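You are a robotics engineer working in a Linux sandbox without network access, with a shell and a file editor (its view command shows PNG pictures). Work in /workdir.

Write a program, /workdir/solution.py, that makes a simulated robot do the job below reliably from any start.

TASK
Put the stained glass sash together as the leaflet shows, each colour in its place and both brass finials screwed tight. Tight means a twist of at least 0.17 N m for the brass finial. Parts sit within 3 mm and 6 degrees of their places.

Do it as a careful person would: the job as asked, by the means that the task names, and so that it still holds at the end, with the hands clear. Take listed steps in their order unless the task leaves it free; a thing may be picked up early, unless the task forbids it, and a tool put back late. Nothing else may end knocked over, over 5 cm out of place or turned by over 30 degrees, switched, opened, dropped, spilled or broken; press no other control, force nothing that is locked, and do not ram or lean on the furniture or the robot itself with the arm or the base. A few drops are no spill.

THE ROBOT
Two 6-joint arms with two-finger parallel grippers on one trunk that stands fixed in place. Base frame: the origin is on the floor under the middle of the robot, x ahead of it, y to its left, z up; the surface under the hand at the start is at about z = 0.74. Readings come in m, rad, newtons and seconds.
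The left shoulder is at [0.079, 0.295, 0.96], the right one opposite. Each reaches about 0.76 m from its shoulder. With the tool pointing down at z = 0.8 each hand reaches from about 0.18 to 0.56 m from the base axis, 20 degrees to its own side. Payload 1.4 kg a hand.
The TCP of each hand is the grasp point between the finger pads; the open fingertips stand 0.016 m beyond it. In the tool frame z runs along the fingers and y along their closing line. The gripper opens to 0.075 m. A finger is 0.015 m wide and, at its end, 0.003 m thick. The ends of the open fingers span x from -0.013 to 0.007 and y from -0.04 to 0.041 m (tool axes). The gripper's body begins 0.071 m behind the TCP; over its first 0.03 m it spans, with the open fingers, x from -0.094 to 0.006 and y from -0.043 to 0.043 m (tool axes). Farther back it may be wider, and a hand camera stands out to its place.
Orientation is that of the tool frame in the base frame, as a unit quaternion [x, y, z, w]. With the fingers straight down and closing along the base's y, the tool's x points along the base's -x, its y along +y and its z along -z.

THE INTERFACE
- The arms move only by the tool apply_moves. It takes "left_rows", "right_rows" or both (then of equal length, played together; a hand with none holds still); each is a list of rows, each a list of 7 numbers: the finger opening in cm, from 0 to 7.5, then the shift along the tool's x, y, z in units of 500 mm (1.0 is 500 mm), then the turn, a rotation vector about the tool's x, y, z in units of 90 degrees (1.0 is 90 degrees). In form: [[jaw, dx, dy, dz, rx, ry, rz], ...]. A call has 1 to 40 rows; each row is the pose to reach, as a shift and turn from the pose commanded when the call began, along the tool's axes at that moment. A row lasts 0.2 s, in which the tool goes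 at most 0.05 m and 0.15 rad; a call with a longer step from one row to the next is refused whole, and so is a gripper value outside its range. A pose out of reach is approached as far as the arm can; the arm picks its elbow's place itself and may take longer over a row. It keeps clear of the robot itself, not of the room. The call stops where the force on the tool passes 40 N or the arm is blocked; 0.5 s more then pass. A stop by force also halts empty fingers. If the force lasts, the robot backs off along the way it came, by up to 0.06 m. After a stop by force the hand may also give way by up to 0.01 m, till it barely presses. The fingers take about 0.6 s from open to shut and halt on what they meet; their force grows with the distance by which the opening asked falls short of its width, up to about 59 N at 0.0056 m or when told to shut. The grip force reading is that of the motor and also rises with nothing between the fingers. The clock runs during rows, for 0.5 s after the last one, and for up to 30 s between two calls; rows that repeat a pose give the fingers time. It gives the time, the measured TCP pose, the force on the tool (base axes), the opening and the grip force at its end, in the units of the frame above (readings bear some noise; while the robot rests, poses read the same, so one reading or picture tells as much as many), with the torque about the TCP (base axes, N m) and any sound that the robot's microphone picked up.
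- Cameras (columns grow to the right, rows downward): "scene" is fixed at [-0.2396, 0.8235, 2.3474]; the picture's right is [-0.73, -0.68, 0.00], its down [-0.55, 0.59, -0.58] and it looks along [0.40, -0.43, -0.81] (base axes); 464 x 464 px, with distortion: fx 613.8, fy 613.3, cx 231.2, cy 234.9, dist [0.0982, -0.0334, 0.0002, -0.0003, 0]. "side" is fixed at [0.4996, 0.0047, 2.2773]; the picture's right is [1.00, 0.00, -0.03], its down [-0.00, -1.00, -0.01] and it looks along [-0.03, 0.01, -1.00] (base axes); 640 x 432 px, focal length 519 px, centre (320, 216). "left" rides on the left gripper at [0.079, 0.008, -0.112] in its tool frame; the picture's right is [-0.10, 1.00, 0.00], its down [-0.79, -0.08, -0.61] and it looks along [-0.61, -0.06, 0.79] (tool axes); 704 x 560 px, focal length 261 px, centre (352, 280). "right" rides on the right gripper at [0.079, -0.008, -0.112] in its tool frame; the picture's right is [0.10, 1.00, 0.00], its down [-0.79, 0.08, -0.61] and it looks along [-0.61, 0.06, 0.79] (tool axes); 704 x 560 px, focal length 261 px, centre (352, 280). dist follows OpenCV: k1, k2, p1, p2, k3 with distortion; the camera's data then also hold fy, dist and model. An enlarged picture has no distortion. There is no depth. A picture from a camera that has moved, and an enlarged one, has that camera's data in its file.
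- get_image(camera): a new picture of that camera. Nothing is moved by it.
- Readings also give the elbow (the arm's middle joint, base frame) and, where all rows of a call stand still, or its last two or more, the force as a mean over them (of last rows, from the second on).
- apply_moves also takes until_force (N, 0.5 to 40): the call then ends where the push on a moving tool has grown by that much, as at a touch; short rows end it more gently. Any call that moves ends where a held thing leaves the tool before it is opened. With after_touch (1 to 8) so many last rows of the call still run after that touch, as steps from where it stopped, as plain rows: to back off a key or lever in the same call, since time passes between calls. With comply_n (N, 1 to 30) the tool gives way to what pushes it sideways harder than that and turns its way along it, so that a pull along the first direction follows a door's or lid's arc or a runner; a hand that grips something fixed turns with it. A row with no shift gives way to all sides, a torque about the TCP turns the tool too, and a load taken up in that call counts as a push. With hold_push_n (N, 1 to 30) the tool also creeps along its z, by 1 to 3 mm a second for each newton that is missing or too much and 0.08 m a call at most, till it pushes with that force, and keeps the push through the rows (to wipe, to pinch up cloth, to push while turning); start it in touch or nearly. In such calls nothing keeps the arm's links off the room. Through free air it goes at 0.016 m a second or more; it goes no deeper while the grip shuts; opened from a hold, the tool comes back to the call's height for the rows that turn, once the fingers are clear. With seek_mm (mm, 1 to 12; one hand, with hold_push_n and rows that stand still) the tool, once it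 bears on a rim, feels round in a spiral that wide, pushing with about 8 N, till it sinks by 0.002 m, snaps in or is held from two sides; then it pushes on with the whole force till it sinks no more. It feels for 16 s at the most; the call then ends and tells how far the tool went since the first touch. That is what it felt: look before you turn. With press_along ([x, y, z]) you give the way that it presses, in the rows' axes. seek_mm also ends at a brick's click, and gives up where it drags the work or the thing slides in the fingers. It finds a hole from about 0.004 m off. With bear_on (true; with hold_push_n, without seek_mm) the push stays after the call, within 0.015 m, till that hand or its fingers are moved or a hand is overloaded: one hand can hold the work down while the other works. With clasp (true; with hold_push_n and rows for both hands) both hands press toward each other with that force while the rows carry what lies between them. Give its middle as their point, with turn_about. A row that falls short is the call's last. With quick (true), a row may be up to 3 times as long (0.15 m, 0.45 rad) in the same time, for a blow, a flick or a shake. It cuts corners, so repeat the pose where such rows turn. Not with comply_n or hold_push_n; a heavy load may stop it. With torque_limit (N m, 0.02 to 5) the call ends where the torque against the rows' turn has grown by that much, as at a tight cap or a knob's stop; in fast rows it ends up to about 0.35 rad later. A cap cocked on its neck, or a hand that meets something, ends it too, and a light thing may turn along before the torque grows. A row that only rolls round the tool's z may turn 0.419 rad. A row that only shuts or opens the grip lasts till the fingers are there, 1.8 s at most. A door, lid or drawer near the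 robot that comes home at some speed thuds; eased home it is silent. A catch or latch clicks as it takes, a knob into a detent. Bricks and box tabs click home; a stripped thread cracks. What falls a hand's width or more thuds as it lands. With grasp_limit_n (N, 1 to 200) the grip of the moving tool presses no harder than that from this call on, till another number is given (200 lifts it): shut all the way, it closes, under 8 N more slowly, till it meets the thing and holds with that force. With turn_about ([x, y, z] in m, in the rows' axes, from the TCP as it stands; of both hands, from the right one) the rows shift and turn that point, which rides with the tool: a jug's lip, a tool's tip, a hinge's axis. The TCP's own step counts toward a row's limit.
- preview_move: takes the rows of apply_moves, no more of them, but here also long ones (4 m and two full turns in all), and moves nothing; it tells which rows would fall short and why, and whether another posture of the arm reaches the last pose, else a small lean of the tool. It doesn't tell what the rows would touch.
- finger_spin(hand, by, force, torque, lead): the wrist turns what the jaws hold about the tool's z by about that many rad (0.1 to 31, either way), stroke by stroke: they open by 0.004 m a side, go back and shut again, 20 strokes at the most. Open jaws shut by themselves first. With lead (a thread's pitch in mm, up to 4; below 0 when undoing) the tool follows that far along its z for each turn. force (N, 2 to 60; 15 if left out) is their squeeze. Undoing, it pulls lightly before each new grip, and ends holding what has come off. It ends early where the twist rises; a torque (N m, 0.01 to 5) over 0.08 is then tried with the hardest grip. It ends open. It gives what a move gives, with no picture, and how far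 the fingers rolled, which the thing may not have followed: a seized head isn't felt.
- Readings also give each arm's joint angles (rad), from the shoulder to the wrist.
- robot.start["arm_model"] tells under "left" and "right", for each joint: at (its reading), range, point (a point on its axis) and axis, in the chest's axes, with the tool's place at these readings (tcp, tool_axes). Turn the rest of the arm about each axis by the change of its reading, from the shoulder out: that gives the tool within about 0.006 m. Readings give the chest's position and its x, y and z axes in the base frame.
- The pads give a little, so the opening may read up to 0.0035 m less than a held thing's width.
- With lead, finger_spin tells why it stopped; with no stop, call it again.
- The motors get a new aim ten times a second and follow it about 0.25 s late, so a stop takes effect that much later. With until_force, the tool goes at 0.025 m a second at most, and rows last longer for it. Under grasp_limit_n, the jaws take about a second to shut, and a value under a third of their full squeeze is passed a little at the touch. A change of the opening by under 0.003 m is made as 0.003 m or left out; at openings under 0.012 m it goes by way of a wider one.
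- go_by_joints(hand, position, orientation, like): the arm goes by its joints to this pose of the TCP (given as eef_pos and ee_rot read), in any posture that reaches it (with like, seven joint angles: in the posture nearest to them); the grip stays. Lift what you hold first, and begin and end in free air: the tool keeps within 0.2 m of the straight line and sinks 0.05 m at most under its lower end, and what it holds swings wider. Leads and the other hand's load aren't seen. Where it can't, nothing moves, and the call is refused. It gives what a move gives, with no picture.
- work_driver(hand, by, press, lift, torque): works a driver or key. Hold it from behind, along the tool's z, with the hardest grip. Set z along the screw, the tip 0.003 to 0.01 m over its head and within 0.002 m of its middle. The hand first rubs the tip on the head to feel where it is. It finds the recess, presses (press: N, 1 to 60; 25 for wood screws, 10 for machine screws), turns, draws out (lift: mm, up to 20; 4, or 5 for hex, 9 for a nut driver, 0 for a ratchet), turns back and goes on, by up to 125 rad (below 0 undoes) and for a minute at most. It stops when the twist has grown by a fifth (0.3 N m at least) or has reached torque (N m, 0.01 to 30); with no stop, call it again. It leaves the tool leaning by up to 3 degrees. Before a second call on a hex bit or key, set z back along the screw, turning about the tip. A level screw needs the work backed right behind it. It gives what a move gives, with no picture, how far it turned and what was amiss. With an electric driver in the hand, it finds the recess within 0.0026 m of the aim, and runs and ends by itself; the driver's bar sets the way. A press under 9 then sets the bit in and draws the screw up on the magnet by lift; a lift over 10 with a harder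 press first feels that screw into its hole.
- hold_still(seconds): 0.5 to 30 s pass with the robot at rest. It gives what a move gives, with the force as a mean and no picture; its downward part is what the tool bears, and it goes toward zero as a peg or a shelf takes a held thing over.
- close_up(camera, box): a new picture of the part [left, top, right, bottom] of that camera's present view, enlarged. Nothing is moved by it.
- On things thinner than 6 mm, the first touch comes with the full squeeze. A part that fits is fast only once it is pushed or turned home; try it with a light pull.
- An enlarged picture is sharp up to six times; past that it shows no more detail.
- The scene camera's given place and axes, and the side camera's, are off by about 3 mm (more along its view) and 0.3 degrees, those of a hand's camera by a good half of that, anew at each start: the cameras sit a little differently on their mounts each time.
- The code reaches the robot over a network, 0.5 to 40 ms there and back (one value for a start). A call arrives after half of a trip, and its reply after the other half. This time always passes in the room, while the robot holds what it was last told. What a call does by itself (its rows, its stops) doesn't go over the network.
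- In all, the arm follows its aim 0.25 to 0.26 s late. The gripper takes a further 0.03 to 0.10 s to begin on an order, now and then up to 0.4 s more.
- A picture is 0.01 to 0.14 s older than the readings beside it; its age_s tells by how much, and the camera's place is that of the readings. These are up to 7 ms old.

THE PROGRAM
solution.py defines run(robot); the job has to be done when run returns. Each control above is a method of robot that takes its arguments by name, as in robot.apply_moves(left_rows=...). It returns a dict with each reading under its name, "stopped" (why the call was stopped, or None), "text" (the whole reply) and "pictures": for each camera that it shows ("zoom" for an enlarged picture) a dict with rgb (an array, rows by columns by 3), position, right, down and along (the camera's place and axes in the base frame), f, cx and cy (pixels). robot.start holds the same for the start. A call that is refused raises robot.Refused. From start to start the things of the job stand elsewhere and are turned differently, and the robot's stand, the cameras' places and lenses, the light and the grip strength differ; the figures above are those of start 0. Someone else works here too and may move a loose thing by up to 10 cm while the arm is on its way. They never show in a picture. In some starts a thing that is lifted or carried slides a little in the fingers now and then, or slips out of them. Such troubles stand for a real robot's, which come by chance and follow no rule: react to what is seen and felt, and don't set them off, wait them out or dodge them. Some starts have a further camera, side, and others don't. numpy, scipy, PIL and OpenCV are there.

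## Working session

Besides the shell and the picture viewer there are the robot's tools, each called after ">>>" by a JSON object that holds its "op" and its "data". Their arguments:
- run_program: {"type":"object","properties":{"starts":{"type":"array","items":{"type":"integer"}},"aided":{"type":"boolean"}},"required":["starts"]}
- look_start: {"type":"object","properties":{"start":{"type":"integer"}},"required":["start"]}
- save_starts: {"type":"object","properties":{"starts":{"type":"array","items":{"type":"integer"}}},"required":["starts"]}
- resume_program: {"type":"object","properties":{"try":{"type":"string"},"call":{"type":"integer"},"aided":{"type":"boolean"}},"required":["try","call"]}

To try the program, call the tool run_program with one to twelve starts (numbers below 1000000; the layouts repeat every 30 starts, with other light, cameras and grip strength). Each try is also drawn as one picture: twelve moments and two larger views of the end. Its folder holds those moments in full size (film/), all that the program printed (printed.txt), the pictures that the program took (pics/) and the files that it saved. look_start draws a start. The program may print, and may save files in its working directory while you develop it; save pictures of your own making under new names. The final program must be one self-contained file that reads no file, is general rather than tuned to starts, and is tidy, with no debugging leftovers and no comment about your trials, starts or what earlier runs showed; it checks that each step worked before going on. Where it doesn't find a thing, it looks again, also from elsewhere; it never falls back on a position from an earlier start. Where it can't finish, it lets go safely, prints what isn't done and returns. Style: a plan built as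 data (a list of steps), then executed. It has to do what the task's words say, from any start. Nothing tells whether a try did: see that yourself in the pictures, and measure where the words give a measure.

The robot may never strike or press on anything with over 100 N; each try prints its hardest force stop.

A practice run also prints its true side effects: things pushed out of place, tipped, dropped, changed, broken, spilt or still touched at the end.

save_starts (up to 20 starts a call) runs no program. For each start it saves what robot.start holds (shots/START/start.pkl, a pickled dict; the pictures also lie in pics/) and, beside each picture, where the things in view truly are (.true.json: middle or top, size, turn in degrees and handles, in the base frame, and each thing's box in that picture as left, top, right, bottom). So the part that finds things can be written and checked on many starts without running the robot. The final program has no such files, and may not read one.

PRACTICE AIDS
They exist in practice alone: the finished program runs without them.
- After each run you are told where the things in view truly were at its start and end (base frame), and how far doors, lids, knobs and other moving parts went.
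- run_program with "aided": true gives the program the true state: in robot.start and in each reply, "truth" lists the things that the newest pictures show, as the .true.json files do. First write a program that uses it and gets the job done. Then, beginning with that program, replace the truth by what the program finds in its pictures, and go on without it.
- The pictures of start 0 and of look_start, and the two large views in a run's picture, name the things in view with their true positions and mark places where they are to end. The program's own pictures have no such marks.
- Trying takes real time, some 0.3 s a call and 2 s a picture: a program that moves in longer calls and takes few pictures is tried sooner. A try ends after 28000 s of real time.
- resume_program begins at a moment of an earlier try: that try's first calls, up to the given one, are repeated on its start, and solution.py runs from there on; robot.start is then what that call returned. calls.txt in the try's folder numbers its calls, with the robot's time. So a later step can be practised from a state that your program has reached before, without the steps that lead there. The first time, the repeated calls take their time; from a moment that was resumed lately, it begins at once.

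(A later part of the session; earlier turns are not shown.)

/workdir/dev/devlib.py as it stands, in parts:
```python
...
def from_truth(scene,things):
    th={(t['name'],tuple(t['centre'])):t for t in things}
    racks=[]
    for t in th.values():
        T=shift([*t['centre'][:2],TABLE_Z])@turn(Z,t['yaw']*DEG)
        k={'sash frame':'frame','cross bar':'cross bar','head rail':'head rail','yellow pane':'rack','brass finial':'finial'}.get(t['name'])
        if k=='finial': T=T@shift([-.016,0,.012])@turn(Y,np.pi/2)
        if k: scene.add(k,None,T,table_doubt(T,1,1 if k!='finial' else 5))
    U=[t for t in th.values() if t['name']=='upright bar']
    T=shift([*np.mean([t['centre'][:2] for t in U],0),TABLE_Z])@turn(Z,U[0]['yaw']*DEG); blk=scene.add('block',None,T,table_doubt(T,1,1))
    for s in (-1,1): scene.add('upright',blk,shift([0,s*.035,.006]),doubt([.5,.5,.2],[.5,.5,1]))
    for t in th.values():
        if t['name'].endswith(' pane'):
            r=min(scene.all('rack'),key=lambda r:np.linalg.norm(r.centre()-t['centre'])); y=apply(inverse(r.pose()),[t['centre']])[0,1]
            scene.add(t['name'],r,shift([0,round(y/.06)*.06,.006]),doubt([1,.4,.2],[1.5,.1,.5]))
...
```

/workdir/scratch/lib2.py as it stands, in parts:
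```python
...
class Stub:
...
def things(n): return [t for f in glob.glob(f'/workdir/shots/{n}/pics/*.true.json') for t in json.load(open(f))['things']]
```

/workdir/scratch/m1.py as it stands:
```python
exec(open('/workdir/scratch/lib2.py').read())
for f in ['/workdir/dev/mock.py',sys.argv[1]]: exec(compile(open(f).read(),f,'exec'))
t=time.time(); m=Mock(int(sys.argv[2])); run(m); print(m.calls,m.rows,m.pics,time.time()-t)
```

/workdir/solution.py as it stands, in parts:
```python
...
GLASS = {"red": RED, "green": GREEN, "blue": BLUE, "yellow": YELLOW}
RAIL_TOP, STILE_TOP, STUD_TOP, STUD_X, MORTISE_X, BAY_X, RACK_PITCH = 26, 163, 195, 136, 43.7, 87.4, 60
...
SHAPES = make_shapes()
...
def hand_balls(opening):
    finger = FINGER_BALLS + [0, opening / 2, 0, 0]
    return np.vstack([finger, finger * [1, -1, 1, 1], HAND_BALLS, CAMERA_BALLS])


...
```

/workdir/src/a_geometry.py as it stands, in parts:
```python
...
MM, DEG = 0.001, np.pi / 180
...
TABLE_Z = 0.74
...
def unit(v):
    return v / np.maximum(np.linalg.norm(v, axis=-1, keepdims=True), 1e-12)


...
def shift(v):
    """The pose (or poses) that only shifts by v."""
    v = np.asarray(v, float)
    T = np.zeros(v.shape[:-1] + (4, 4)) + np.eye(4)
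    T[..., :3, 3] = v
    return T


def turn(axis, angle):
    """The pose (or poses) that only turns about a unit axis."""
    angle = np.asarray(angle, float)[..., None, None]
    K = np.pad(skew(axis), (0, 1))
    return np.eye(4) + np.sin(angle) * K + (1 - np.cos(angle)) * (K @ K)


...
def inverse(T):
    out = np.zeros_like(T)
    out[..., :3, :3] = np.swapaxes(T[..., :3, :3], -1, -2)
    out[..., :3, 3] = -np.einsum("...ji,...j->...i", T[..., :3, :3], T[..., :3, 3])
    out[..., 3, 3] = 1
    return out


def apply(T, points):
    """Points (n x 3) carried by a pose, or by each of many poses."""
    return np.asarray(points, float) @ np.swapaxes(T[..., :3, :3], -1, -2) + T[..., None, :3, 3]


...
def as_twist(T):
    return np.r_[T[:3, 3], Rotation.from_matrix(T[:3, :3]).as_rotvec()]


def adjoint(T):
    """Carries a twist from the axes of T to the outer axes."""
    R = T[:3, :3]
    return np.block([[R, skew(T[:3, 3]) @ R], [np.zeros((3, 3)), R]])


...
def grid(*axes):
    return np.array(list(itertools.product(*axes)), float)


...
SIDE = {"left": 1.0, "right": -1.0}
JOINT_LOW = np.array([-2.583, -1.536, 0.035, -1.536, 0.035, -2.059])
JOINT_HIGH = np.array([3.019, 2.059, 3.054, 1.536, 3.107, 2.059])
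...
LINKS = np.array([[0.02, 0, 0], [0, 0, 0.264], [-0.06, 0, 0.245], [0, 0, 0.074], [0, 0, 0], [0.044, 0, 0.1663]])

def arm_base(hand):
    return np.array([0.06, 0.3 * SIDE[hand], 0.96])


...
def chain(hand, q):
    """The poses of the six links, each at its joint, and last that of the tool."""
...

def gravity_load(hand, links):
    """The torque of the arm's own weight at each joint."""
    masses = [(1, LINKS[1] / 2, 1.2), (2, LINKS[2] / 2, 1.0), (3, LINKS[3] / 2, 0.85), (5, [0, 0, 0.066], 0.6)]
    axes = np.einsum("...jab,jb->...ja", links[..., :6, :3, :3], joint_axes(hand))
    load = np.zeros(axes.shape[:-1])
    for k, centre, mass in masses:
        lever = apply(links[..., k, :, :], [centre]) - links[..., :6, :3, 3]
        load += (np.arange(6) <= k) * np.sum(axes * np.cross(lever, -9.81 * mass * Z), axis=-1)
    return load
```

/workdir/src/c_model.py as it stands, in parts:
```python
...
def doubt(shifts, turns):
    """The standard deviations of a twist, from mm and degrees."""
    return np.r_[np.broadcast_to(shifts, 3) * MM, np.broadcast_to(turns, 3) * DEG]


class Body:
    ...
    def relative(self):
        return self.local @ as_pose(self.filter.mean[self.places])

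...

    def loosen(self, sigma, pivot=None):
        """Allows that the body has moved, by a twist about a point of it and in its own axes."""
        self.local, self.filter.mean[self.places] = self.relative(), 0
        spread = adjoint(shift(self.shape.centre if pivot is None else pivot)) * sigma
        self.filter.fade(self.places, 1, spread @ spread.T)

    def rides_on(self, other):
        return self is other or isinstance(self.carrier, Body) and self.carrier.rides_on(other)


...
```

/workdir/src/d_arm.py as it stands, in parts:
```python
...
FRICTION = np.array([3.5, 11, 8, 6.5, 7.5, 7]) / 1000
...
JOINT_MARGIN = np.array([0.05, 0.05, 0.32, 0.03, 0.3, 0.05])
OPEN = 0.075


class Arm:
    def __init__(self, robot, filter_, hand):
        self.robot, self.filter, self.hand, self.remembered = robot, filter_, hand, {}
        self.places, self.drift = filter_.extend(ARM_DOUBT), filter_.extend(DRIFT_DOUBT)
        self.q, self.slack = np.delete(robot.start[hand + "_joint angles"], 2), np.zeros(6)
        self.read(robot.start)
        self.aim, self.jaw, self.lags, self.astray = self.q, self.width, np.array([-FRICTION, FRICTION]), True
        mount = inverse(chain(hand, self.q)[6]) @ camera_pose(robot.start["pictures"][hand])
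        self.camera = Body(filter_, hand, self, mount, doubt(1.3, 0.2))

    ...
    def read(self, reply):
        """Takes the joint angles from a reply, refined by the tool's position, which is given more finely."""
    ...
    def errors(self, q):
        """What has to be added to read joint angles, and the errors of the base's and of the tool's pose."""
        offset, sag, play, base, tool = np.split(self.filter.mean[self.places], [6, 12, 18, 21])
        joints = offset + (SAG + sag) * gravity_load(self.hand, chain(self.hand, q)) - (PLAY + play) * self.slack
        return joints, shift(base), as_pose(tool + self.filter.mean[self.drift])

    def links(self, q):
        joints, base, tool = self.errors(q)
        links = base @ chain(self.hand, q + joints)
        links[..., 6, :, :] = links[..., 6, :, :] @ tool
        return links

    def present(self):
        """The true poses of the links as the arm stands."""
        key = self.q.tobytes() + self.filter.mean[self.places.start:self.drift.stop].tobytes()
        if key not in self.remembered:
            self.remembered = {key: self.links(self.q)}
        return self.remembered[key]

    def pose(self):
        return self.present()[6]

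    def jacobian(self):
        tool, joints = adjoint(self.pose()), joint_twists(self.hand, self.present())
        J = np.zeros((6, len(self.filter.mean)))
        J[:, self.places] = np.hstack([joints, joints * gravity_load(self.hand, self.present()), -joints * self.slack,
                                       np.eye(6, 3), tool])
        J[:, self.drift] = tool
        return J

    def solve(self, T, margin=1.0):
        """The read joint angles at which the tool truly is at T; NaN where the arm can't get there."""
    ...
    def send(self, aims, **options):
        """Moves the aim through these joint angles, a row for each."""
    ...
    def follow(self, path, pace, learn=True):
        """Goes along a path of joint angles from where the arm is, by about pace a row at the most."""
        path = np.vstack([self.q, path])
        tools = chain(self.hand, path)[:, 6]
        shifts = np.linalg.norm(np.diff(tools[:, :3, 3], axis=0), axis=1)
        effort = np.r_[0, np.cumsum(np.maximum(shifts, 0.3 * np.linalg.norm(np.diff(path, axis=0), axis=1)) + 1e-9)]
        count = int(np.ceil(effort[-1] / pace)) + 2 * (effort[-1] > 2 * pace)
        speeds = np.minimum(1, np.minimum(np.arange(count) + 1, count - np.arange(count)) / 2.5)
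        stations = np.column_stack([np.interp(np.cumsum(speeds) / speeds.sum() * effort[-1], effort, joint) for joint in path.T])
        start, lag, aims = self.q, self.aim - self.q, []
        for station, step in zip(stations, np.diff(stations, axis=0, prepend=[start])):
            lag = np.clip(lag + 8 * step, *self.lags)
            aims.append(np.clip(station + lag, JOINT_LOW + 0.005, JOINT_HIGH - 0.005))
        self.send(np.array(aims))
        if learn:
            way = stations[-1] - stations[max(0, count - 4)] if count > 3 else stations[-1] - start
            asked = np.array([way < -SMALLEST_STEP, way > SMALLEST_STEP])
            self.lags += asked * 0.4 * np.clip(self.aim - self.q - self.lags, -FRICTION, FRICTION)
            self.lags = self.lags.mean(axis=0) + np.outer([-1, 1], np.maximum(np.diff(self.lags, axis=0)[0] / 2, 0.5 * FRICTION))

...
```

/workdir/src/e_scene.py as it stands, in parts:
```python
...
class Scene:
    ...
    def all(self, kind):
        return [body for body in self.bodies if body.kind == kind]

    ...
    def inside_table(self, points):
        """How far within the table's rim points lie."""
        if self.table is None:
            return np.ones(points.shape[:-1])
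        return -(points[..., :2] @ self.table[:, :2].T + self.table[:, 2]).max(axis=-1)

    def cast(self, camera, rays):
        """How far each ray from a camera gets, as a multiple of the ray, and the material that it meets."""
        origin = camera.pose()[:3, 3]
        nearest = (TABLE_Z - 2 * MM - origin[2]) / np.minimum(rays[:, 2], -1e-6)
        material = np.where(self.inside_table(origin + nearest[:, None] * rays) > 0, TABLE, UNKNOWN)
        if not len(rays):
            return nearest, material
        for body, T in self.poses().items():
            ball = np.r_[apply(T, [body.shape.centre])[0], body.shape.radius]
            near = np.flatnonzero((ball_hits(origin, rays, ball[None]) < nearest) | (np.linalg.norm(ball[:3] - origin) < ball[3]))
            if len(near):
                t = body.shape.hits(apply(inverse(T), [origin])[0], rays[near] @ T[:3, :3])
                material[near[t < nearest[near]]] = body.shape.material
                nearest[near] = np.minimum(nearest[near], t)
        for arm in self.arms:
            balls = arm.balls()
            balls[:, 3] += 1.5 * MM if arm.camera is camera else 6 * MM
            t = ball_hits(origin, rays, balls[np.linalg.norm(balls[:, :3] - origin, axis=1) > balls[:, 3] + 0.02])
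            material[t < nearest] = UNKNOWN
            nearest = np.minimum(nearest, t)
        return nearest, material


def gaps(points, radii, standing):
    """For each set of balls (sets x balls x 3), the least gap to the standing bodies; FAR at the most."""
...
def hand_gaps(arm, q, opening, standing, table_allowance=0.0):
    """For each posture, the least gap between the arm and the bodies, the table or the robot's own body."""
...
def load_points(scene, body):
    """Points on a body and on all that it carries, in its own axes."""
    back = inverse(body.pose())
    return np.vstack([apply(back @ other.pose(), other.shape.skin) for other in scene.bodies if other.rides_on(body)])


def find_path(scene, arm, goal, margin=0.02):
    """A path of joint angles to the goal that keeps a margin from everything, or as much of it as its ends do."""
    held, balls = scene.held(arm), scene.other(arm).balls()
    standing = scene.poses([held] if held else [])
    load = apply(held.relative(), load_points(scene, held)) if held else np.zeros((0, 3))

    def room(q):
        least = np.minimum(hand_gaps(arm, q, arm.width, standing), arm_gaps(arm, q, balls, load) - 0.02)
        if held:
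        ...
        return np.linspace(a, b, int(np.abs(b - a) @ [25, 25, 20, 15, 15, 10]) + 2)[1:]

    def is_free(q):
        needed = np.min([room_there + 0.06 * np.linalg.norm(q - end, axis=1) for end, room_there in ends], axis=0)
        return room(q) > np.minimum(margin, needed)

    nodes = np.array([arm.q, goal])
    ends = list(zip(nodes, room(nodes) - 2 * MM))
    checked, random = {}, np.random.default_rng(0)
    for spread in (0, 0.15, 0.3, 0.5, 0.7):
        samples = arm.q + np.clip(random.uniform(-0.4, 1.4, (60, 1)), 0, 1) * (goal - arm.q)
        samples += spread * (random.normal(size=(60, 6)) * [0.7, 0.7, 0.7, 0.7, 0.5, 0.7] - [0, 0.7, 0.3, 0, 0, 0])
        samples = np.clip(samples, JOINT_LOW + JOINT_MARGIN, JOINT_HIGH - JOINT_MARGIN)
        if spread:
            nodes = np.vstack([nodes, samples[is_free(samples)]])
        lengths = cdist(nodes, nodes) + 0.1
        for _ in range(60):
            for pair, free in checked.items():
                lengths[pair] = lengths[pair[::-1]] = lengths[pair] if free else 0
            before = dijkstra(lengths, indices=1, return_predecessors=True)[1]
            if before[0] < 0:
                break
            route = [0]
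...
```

View /workdir/scratch/a.png

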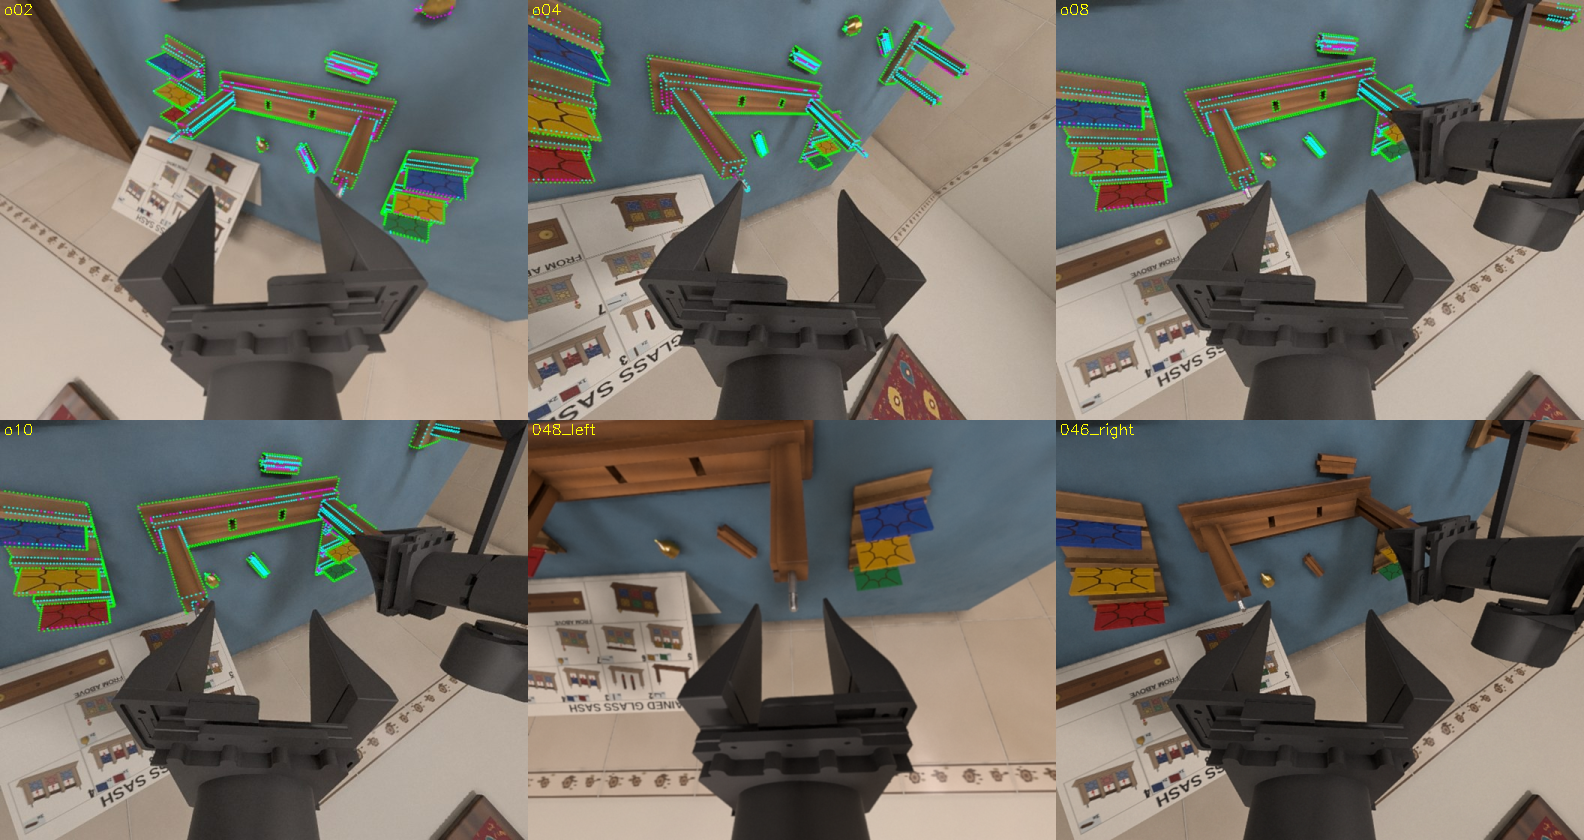

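```bash
cd /workdir
python - <<'E'
def sub(p,a,b):
    s=open(p).read(); assert a in s,(p,a); open(p,'w').write(s.replace(a,b))
A='/workdir/src/a_geometry.py'
sub(A,'''def gravity_load(hand, links):
    """The torque of the arm's own weight at each joint."""
    masses = [(1, LINKS[1] / 2, 1.2), (2, LINKS[2] / 2, 1.0), (3, LINKS[3] / 2, 0.85), (5, [0, 0, 0.066], 0.6)]
''','''def gravity_load(hand, links, masses):
    """The torque at each joint from masses, each given as link, centre and kg."""
''')
sub(A,'''

def arm_base(hand):''','''ARM_MASSES = [(1, LINKS[1] / 2, 1.2), (2, LINKS[2] / 2, 1.0), (3, LINKS[3] / 2, 0.85), (5, [0, 0, 0.066], 0.6)]


def arm_base(hand):''')
D='/workdir/src/d_arm.py'
sub(D,"gravity_load(self.hand, chain(self.hand, q))","gravity_load(self.hand, chain(self.hand, q), ARM_MASSES + self.burden)")
sub(D,"""        J[:, self.places] = np.hstack([joints, joints * gravity_load(self.hand, self.present()), -joints * self.slack,
                                       np.eye(6, 3), tool])""","""        load = gravity_load(self.hand, self.present(), ARM_MASSES + self.burden)
        J[:, self.places] = np.hstack([joints, joints * load, -joints * self.slack, np.eye(6, 3), tool])""")
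sub(D,"self.hand, self.remembered = robot, filter_, hand, {}","self.hand, self.remembered, self.burden = robot, filter_, hand, {}, []")
sub(D,"OPEN = 0.075\n","STIFFNESS = np.array([80, 80, 80, 40, 12, 12])\nOPEN = 0.075\n")
sub(D,"""        start, lag, aims = self.q, self.aim - self.q, []
        for station, step in zip(stations, np.diff(stations, axis=0, prepend=[start])):
            lag = np.clip(lag + 8 * step, *self.lags)
            aims.append(np.clip(station + lag, JOINT_LOW + 0.005, JOINT_HIGH - 0.005))
        self.send(np.array(aims))
""","""        droop = gravity_load(self.hand, chain(self.hand, stations), self.burden) / STIFFNESS
        start, lag, aims = self.q, self.aim - self.q + droop[0], stations - droop
        for aim, step in zip(aims, np.diff(stations, axis=0, prepend=[start])):
            lag = np.clip(lag + 8 * step, *self.lags)
            aim += lag
        self.send(np.clip(aims, JOINT_LOW + 0.005, JOINT_HIGH - 0.005))
""")
sub(D,"np.clip(self.aim - self.q - self.lags, -FRICTION, FRICTION)","np.clip(self.aim - self.q + droop[-1] - self.lags, -FRICTION, FRICTION)")
C='/workdir/src/c_model.py'
sub(C,'''    def loosen(self, sigma, pivot=None):
        """Allows that the body has moved, by a twist about a point of it and in its own axes."""''','''    def loosen(self, sigma, pivot=None):
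        """Allows that the body has moved, by a twist about its centre or about a pose given in its axes."""''')
sub(C,"adjoint(shift(self.shape.centre if pivot is None else pivot)) * sigma","adjoint(shift(self.shape.centre) if pivot is None else pivot) * sigma")
Hh='/workdir/src/h_hands.py'
sub(Hh,"""        for arm in self.arms:
            if arm.hand + "_eef_pos" in reply:
                arm.read(reply)
""","")
E_='/workdir/src/e_scene.py'
sub(E_,"""    checked, random = {}, np.random.default_rng(0)
""","""    checked, random = {}, np.random.default_rng(0)
    tools = arm.links(nodes)[:, 6]
    escapes = [arm.solve(shift(length * way) @ tools) for length in (0.03, 0.06, 0.12) for way in (Z, way_out(tools))]
    escapes = np.vstack(escapes + [nodes - lift * np.eye(6)[1] for lift in (0.1, 0.2, 0.4)])
    escapes = escapes[~np.isnan(escapes).any(axis=1)]
    nodes = np.vstack([nodes, escapes[is_free(escapes)]])
""")
sub(E_,'''def find_path(''','''def way_out(tools):
    """The direction in which a hand leaves a grasp: between straight up and straight back."""
    return unit(Z - tools[..., :3, 2])


def find_path(''')
E
cat > src/g_grasps.py <<'E'


# ---------------------------------------------------------------------------------------------------------------------
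# Grasps: poses of the tool in a part's axes. A rough grasp isn't square to the part; it serves only to fetch it nearer.

Grasps = namedtuple("Grasps", "poses widths openings costs rough")
FINGERTIP, PADS = np.array([1.5, 0, 16]) * MM, np.zeros(3)
FINIAL_LYING = shift([-9 * MM, 0, 12 * MM]) @ turn(Y, np.pi / 2)
MASSES = {"frame": 0.38, "rack": 0.1, "head rail": 0.11, "upright": 0.04, "finial": 0.07, "cross bar": 0.01, "pane": 0.05}


def grasp_family(width, points, tilts, yaws=(0, 180), leans=(0,), best_tilt=0, by=FINGERTIP, cost=0.0, rough_opening=None,
                 axes=np.eye(4)):
    """Grasps that bring the tool's point 'by' to one of the points (mm); a tilt turns the fingers away from the camera."""
    angles = grid(yaws, tilts, leans)
    point, (yaw, tilt, lean) = np.repeat(points, len(angles), axis=0), np.tile(angles.T, len(points))
    poses = shift(point * MM) @ turn(Z, yaw * DEG) @ turn(X, lean * DEG) @ turn(Y, np.pi - tilt * DEG) @ shift(-by)
    each = np.ones(len(poses))
    return Grasps(inverse(axes) @ poses, width * MM * each, (rough_opening or width + 16) * MM * each,
                  cost + ((tilt - best_tilt) / 45) ** 2 + (lean / 12) ** 2, each * bool(rough_opening) > 0)


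def joined(*families):
    return Grasps(*map(np.concatenate, zip(*families)))


def chosen(grasps, which):
    return Grasps(*(field[which] for field in grasps))


def askew(angle):
    return angle, -angle, 180 + angle, 180 - angle


def make_grasps():
    stiles, shaft, tilts = grid((-134.5, 134.5), [0], (70, 105, 140)), grid([0], [0], (110, 125, 138)), np.arange(-30, 51, 5)
    pane = grasp_family(4, grid(np.arange(-24, 25, 4), [0], [54]), np.arange(-15, 31, 5), best_tilt=10)
    return {
        "upright": joined(grasp_family(24, shaft, np.arange(-55, 56, 10), best_tilt=25, by=PADS),
                          grasp_family(20, shaft, np.arange(-55, 56, 10), (90, 270), best_tilt=25, by=PADS, cost=0.1)),
        "cross bar": joined(grasp_family(20, grid(np.arange(-18, 19, 6), [0], [7.5]), tilts, best_tilt=10),
                            grasp_family(20, [[0, 0, 7.5]], tilts[2::2], leans=(-17, -9, 9, 17), cost=1, rough_opening=33),
                            grasp_family(20, [[0, 0, 7.5]], tilts[6::2], askew(20), (-9, 0, 9), cost=2, rough_opening=46),
                            grasp_family(20, [[0, 0, 7]], tilts[6::2], askew(40), cost=4, rough_opening=66)),
        "head rail": grasp_family(30, grid(np.arange(-90, 91, 15), [0], [6]), np.arange(-20, 41, 10)),
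        "finial": grasp_family(24, [[0, 0, 4]], [0], np.arange(0, 360, 15)),
        "lying finial": joined(*[grasp_family(24, [[-1.5, 0, 15]], tilts, yaws, by=FINGERTIP / 2, axes=FINIAL_LYING, **options)
                                 for yaws, options in (((0, 180), {}), (askew(15), dict(cost=1, rough_opening=44)),
                                                       (askew(30), dict(cost=2, rough_opening=46)))],
                               grasp_family(32, [[7, 0, 15]], tilts, (90, 270) + askew(75), by=FINGERTIP / 2, axes=FINIAL_LYING,
                                            cost=3, rough_opening=52)),
        "frame": joined(grasp_family(40, grid(np.arange(-30, 31, 15), [0], [13]), np.arange(-10, 31, 10)),
                        grasp_family(27, stiles, np.arange(-10, 71, 10), (90, 270), best_tilt=30, by=PADS, cost=0.5),
                        grasp_family(24, stiles, np.arange(0, 71, 10), best_tilt=30, by=PADS, cost=3)),
        "rack": grasp_family(19.8, grid((-20, 0, 20), (-RACK_PITCH, 0, RACK_PITCH), [11]), np.arange(-20, 31, 10),
                             leans=(-8, -4, 0, 4, 8)),
        **{name + " pane": pane for name in GLASS}}


GRASPS = make_grasps()


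def is_lying(T):
    return T[2, 2] < 0.7


def grasps_of(body, T):
    return GRASPS["lying finial" if body.kind == "finial" and is_lying(T) else body.kind]


def posture_costs(q):
    """Grows near the ends of the joints; infinite for postures out of reach."""
    tight = np.maximum(0, [0.75 - q[..., 2], 4 * (q[..., 3] - 1.42), np.abs(q[..., 5]) - 1.75])
    return np.nan_to_num(2 * tight.sum(axis=0), nan=np.inf, posinf=np.inf)


def reach_costs(arm, T, grasps, standing, lift):
    """For each grasp, the cost of taking or leaving a body at T and of lifting it from there; infinite where that fails."""
    tools = T @ grasps.poses
    out = way_out(tools)
    q = arm.solve(shift(np.array([0 * out, 0.02 * out, 0.045 * out, 0 * out + lift * Z])) @ tools)
    costs = posture_costs(q).max(axis=0)
    for opening in np.unique(grasps.openings):
        k = np.flatnonzero(np.isfinite(costs) & (grasps.openings == opening))
        for posture in q:
            k = k[np.isfinite(costs[k])]
            if len(k):
                gap = hand_gaps(arm, posture[k], opening, standing, table_allowance=2 * MM)
                costs[k] += np.where(gap > 2.5 * MM, 100 * np.maximum(0, 6 * MM - gap), np.inf)
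    return costs
E
cat > src/i_plan.py <<'E'


# ---------------------------------------------------------------------------------------------------------------------
# The steps of the leaflet. A part's seat lies at x along the frame and z above the table; 'entry' is the height over
# the seat at which it first meets the frame, and 'fall' how far over the seat it may be let go, where the wedge-shaped
# fingers can't follow it down between the uprights. All in mm.

Step = namedtuple("Step", "kind x z entry fall")
STEPS = [
    *[Step("upright", x, 9, 17, 0) for x in (-MORTISE_X, MORTISE_X)],
    *[Step(colour + " pane", x, 26, 137, 36) for colour, x in (("blue", BAY_X), ("red", 0), ("blue", -BAY_X))],
    *[Step("cross bar", x, 86.7, 76.3, 24) for x in (-BAY_X, 0, BAY_X)],
    *[Step(colour + " pane", x, 97.4, 65.6, 0) for colour, x in (("yellow", BAY_X), ("green", 0), ("yellow", -BAY_X))],
    Step("head rail", 0, STILE_TOP, 32, 0),
    *[Step("finial", x, STILE_TOP + 20, 12, 0) for x in (-STUD_X, STUD_X)],
]
FLIPS = turn(Z, [0, np.pi])


def seat_of(step, height=0.0):
    return shift([step.x * MM, 0, step.z * MM + height])


# ---------------------------------------------------------------------------------------------------------------------
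# Planning, on tables of poses: which hand takes a part and how, and what has to be moved first to bring it in reach.

Carry = namedtuple("Carry", "body arm grasp goal cost")
Placed = namedtuple("Placed", "shape name")
LEVEL_LOADS = ("frame", "rack")


def lift_of(body):
    return 0.024 if isinstance(body.carrier, Body) else 0.008


def moved(standing, body, T):
    """The poses after a body has been put at T, along with what it carries."""
    change = T @ inverse(standing[body])
    riders = [b for b, P in standing.items() if b is body or isinstance(b, Body) and b.rides_on(body)
              and np.allclose(inverse(standing[body]) @ P, inverse(body.pose()) @ b.pose(), atol=0.01)]
    return {**standing, **{b: change @ standing[b] for b in riders}}


def without(standing, body):
    return {b: T for b, T in standing.items() if not (isinstance(b, Body) and b.rides_on(body))}


def built_before(step):
    """The frame and the parts that are in it when a step begins, in the frame's axes."""
    return {Placed(SHAPES["frame"], None): np.eye(4), **{Placed(SHAPES[s.kind], s): seat_of(s) for s in STEPS[:STEPS.index(step)]}}


def lowest_heights(step, grasps, opening):
    """For each grasp (in the seat's axes), how near to the seat the hand can bring the part; infinite if not near enough."""
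    heights = np.r_[np.arange(0, step.fall + 1, 2), np.linspace(step.fall + 8, step.entry + 20, 3)] * MM
    built, hand = built_before(step), hand_balls(opening)
    free = np.ones(len(grasps), bool)
    lowest = np.full(len(grasps), np.inf)
    for height in heights[::-1]:
        free[free] = gaps(apply(seat_of(step, height) @ grasps[free], hand[:, :3]), hand[:, 3], built) > 1.5 * MM
        lowest[free & (height <= step.fall * MM)] = height
    return lowest


class Planner:
    def __init__(self, scene):
        self.scene, self.frame, self.falls = scene, scene.all("frame")[0], {}
        self.random = np.random.default_rng(0)

    def seat_costs(self, arm, step, site):
        """The cost of each grasp of the part, either way round, for setting it into the frame at that site."""
        grasps = GRASPS[step.kind]
        poses = FLIPS[:, None] @ grasps.poses
        if step not in self.falls:
            self.falls[step] = lowest_heights(step, poses.reshape(-1, 4, 4), grasps.widths.max() + 4 * MM).reshape(2, -1)
        costs = np.where(grasps.rough, np.inf, grasps.costs + 80 * self.falls[step])
        able = np.isfinite(costs)
        heights = np.array([self.falls[step][able], np.full(able.sum(), (step.entry + 22) * MM)])
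        q = arm.solve(site @ shift(heights[..., None] * Z) @ seat_of(step) @ poses[able], margin=1.3)
        costs[able] += posture_costs(q).max(axis=0)
        if step.kind == "head rail":
            costs += 10 * np.abs(grasps.poses[:, 0, 3] + 0.04 * np.sign(grasps.poses[:, 0, 0]) * -1)
        return costs

    def fitting(self, step, part, standing, arms=None):
        """The best way to take a part and set it into the frame, or None."""
        if is_lying(standing[part]) and part.kind == "finial":
            return None
        best = None
        for arm in arms or self.scene.arms:
            costs = self.seat_costs(arm, step, standing[self.frame])
            able = np.flatnonzero(np.isfinite(costs).any(axis=0))
            if len(able):
                costs = costs[:, able] + reach_costs(arm, standing[part], chosen(GRASPS[part.kind], able), standing, lift_of(part))
                flip, k = np.unravel_index(costs.argmin(), costs.shape)
                if costs[flip, k] < (best.cost if best else np.inf):
                    best = Carry(part, arm, chosen(GRASPS[part.kind], able[k]), FLIPS[flip], costs[flip, k])
        return best

    def level_path(self, arm, body, grasp, standing, goal):
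        """Poses along which a heavy body can be carried level to the goal, or None."""
        start, others = standing[body], without(standing, body)
        load, step = load_points(self.scene, body), as_twist(inverse(start) @ goal)
        slides = body.kind == "frame" and grasp.widths < 0.025
        for height, lead in itertools.product((0.002,) if slides else (0.008, 0.045, 0.07, 0.1), (1, 2, 0.5)):
            share = np.linspace(0, 1, 25)
            poses = shift(height * Z) @ start @ shift(np.outer(share, step[:3])) @ turn(Z, share ** lead * step[5])
            q = arm.solve(poses @ grasp.poses)
            if np.isnan(q).any() or np.abs(np.diff(q, axis=0)).max() > 0.5:
                continue
            room = np.minimum(gaps(apply(poses, load), 0, others), hand_gaps(arm, q, grasp.widths, others))
            if np.all(room > np.minimum(0.014, np.minimum(room[0] + 0.05 * share, room[-1] + 0.05 * share[::-1]) - 2 * MM)):
                return poses
        return None

    def carrying(self, body, standing, goals, worth, tries=60, enough=3):
        """The best way to carry a body to one of the goals; worth(goal) gives the further cost of leaving it there."""
        grasps, takes = grasps_of(body, standing[body]), []
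        for arm in self.scene.arms:
            costs = grasps.costs + reach_costs(arm, standing[body], grasps, standing, lift_of(body))
            if is_lying(standing[body]) and not is_lying(goals[0]):
                costs[grasps.rough] = np.inf
            able = np.argsort(costs)[:min(40, np.isfinite(costs).sum())]
            if len(able):
                reach = np.isfinite(posture_costs(arm.solve(goals[:, None] @ grasps.poses[able[::1 + len(able) // 8]]))).any(axis=1)
                takes.append((arm, chosen(grasps, able), costs[able], reach))
        found = []
        for k in np.flatnonzero(np.any([reach for *_, reach in takes] or [[False]], axis=0))[:tries]:
            after = moved(standing, body, goals[k])
            ways = []
            for arm, able, costs, reach in takes:
                if reach[k]:
                    total = costs + reach_costs(arm, goals[k], able, after, 0.02)
                    ways += [Carry(body, arm, chosen(able, j), goals[k], total[j]) for j in np.flatnonzero(np.isfinite(total))]
            ways = sorted(ways, key=lambda way: way.cost)[:10]
            further = worth(goals[k]) if ways else np.inf
            way = np.isfinite(further) and next((way for way in ways if body.kind not in LEVEL_LOADS or
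                                                 self.level_path(way.arm, body, way.grasp, standing, way.goal) is not None), None)
            if way:
                found.append(way._replace(cost=way.cost + further))
                if len(found) >= enough:
                    break
        return min(found, key=lambda way: way.cost, default=None)

    def free_places(self, body, rests, worlds, margin):
        """Poses on the table that keep a margin from everything in each of these worlds; the handier ones first."""
        spots = grid(np.arange(0.24, 0.62, 0.02), np.arange(-0.56, 0.57, 0.02), [TABLE_Z])
        goals = shift(spots) @ turn(Z, self.random.uniform(0, 2 * np.pi, (4, len(spots))))
        goals = goals.reshape(-1, 4, 4) @ rests[self.random.integers(len(rests), size=4 * len(spots))]
        points = apply(goals, body.shape.skin[::1 + len(body.shape.skin) // 30])
        goals[:, 2, 3] += TABLE_Z - points[..., 2].min(axis=1)
        points[..., 2] = TABLE_Z + 4 * MM
        room = np.min([gaps(points, 0.02, without(world, body)) + 0.02 for world in worlds], axis=0)
        reach = np.min([np.abs(np.linalg.norm(goals[:, :2, 3] - arm_base(hand)[:2], axis=1) - 0.37) for hand in SIDE], axis=0)
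        costs = 4 * reach - 20 * room + np.abs(goals[:, 1, 3]) + self.random.uniform(0, 0.4, len(goals))
        usable = np.flatnonzero((room > margin) & (self.scene.inside_table(points).min(axis=1) > 0.03))
        return goals[usable[np.argsort(costs[usable])]]

    def fitting_cost(self, step, part, standing):
        way = self.fitting(step, part, standing)
        return way.cost if way else np.inf

    def errand(self, step, part, now, later, reserved):
        """A move, to be made now, that brings a part nearer to being fitted when the table looks as it will later."""
        if isinstance(part.carrier, Body):
            return self.rack_errand(step, part, now, later, reserved) if part.carrier.kind == "rack" else None

        def attempt(rests, worth, tries=60):
            goals = self.free_places(part, rests, [now, later, reserved], 0.022)
            return len(goals) and self.carrying(part, now, goals, worth, tries)

        def fit_from(goal):
            return self.fitting_cost(step, part, {**later, part: at_rest(part, goal)})

        def handy(goal):
            grasps = grasps_of(part, goal)
            grasps = chosen(grasps, ~grasps.rough & (grasps.poses[:, 2, 2] < -0.4))
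            return min(reach_costs(arm, goal, grasps, {**later, part: goal}, 0.02).min() + 10 * abs(goal[1, 3] - later[self.frame][1, 3])
                       for arm in self.scene.arms)

        if part.kind != "finial":
            return attempt(np.eye(4)[None], fit_from) or attempt(np.eye(4)[None], handy)
        if not is_lying(now[part]):
            return attempt(np.eye(4)[None], fit_from)
        return attempt(turn(Y, np.array([0, 10, 20]) * DEG), fit_from, 150) or attempt(FINIAL_LYING[None], handy)

    def rack_errand(self, step, pane, now, later, reserved):
        rack = pane.carrier
        nearer, aside, yaw = grid(np.arange(-0.02, 0.17, 0.01), np.arange(-0.06, 0.061, 0.015), (-0.25, 0, 0.25)).T
        order = np.argsort(np.hypot(nearer, 1.3 * aside) + 0.05 * np.abs(yaw))
        goals = (shift(np.column_stack([-nearer, aside, 0 * yaw])) @ now[rack] @ turn(Z, yaw))[order]
        points = apply(goals, rack.shape.skin[::4])
        room = np.min([gaps(points, 0, without(world, rack)) for world in (now, later)], axis=0)
        goals = goals[(room > 0.012) & (self.scene.inside_table(points).min(axis=1) > 0.02)]
        seats = {arm: np.isfinite(self.seat_costs(arm, step, later[self.frame])).any(axis=0) for arm in self.scene.arms}
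        grasps = pane.relative() @ GRASPS[pane.kind].poses
        goals = goals[np.any([(posture_costs(arm.solve(shift(0.024 * Z) @ goals[:, None] @ grasps[able][::3])) < 0.8).any(axis=1)
                              for arm, able in seats.items() if able.any()] or [np.zeros(len(goals), bool)], axis=0)]
        return len(goals) and self.carrying(rack, now, goals, lambda goal: self.fitting_cost(step, pane, moved(later, rack, goal)), enough=1)

    def jobs(self, steps, standing):
        """Gives each step its part: of a kind, the farther left a part stands, the farther left its seat."""
        parts = {}
        for kind in {step.kind for step in steps}:
            loose = sorted((body for body in self.scene.all(kind) if body.carrier is not self.frame), key=lambda b: standing[b][1, 3])
            parts.update(zip(sorted((step for step in steps if step.kind == kind), key=lambda step: step.x), loose))
        return [(step, parts[step]) for step in steps]

    def preparation(self, site, jobs, now, reserved):
        """The moves that clear the site, bring the parts in reach and the frame to the site, and the steps left in doubt."""
        moves, framed = [], np.allclose(now[self.frame][:3], site[:3], atol=0.012)
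        outline = {Placed(self.frame.shape, "site"): site}
        errands = {part: 0 for _, part in jobs}
        while True:
            later, doubtful, move, blocked = {**now, self.frame: site}, 0, None, False
            for step, part in jobs:
                in_the_way = not framed and gaps(apply(now[part], part.shape.skin)[None], 0, outline)[0] < 0.012
                if in_the_way or not self.fitting(step, part, later):
                    move = errands[part] < 3 and self.errand(step, part, now, later, reserved)
                    if move:
                        errands[part] += 1
                        break
                    doubtful, blocked = doubtful + 1, blocked or in_the_way
                later[part] = site @ seat_of(step)
            if not move and not framed:
                move = not blocked and self.carrying(self.frame, now, site @ FLIPS, lambda goal: 0)
                if not move:
                    return moves, len(jobs)
                framed = True
            if not move:
                return moves, doubtful
            moves.append(move)
            now = moved(now, move.body, site if move.body is self.frame else at_rest(move.body, move.goal))

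    def sites(self, standing):
        """Places for the frame from which every seat is in reach, the most promising first."""
        x, y, yaw = grid(np.arange(0.33, 0.455, 0.01), np.arange(-0.1, 0.101, 0.0125), np.arange(70, 111, 10) * DEG).T
        sites = shift(np.column_stack([x, y, 0 * x + TABLE_Z])) @ turn(Z, yaw)
        points = apply(sites, self.frame.shape.skin[self.frame.shape.skin[:, 2] < 0.01][::2])
        costs = 12 * np.abs(x - 0.37) + 6 * np.abs(y) + 1.5 * np.abs(yaw - np.pi / 2)
        costs[self.scene.inside_table(points).min(axis=1) < 0.02] = np.inf
        for body, T in without(standing, self.frame).items():
            if body.carrier is None:
                room = gaps(points, 0.02, {body: T}) + 0.02
                costs += np.where(room < 0.012, np.inf, 30 * (0.05 - room)) if body.kind in FIXTURES else 0.4 * (room < 0.012) + 0.3 * (room < 0.035)
        tried = np.zeros((0, 3))
        for k in np.argsort(costs)[:np.isfinite(costs).sum()]:
            if np.all(np.linalg.norm((tried - [x[k], y[k], yaw[k]]) * [1, 1, 0.12], axis=1) > 0.024):
                tried = np.vstack([tried, [x[k], y[k], yaw[k]]])
                if all(min(self.seat_costs(arm, step, sites[k]).min() for arm in self.scene.arms) < np.inf for step in STEPS[::-1]):
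                    yield sites[k]


FIXTURES = ("rack", "block", "leaflet")


def at_rest(body, T):
    """The pose in which a body comes to rest on the table when it is let go at T."""
    rest = FINIAL_LYING if body.kind == "finial" and is_lying(T) else np.eye(4)
    T = T @ inverse(rest)
    return shift([*T[:2, 3], TABLE_Z]) @ turn(Z, np.arctan2(T[1, 0] - T[0, 1], T[0, 0] + T[1, 1])) @ rest
E
cat > scratch/p1.py <<'E'
exec(open('/workdir/scratch/lib2.py').read())
def xy(T): return '(%.0f,%.0f,%.0f)'%(T[0,3]*100,T[1,3]*100,np.degrees(np.arctan2(T[1,1],T[0,1]))-90)
falls={}
for s in map(int,sys.argv[1:]):
    sc=Scene(Stub(s)); from_truth(sc,things(s)); P=Planner(sc); P.falls=falls; now=sc.poses(); t=time.time()
    for site in itertools.islice(P.sites(now),5):
        moves,bad=P.preparation(site,P.jobs(STEPS,now),now,{})
        print(s,'site',xy(site),'bad',bad,'%.0fs'%(time.time()-t),' '.join(f"{m.body.kind[:3]}{m.arm.hand[0].upper()}{'~'*int(m.grasp.rough)}{'!'*int(m.body.kind=='frame' and m.grasp.widths<.025)}{'^'*int(m.body.kind=='finial' and not is_lying(m.goal))}" for m in moves),flush=True)
        if not bad: break
if len(sys.argv)==2:
    for st,f in falls.items(): print(st.kind,st.x,np.isfinite(f).sum(),f.min())
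E
OMP_NUM_THREADS=1 timeout 500 python scratch/p1.py 0
```

```text
finial 136 48 0.0
finial -136 48 0.0
head rail 0 348 0.0
yellow pane -87.4 258 0.0
green pane 0 336 0.0
yellow pane 87.4 258 0.0
cross bar 87.4 28 0.014
cross bar 0 12 0.018000000000000002
cross bar -87.4 28 0.014
blue pane -87.4 6 0.032
red pane 0 0 inf
```

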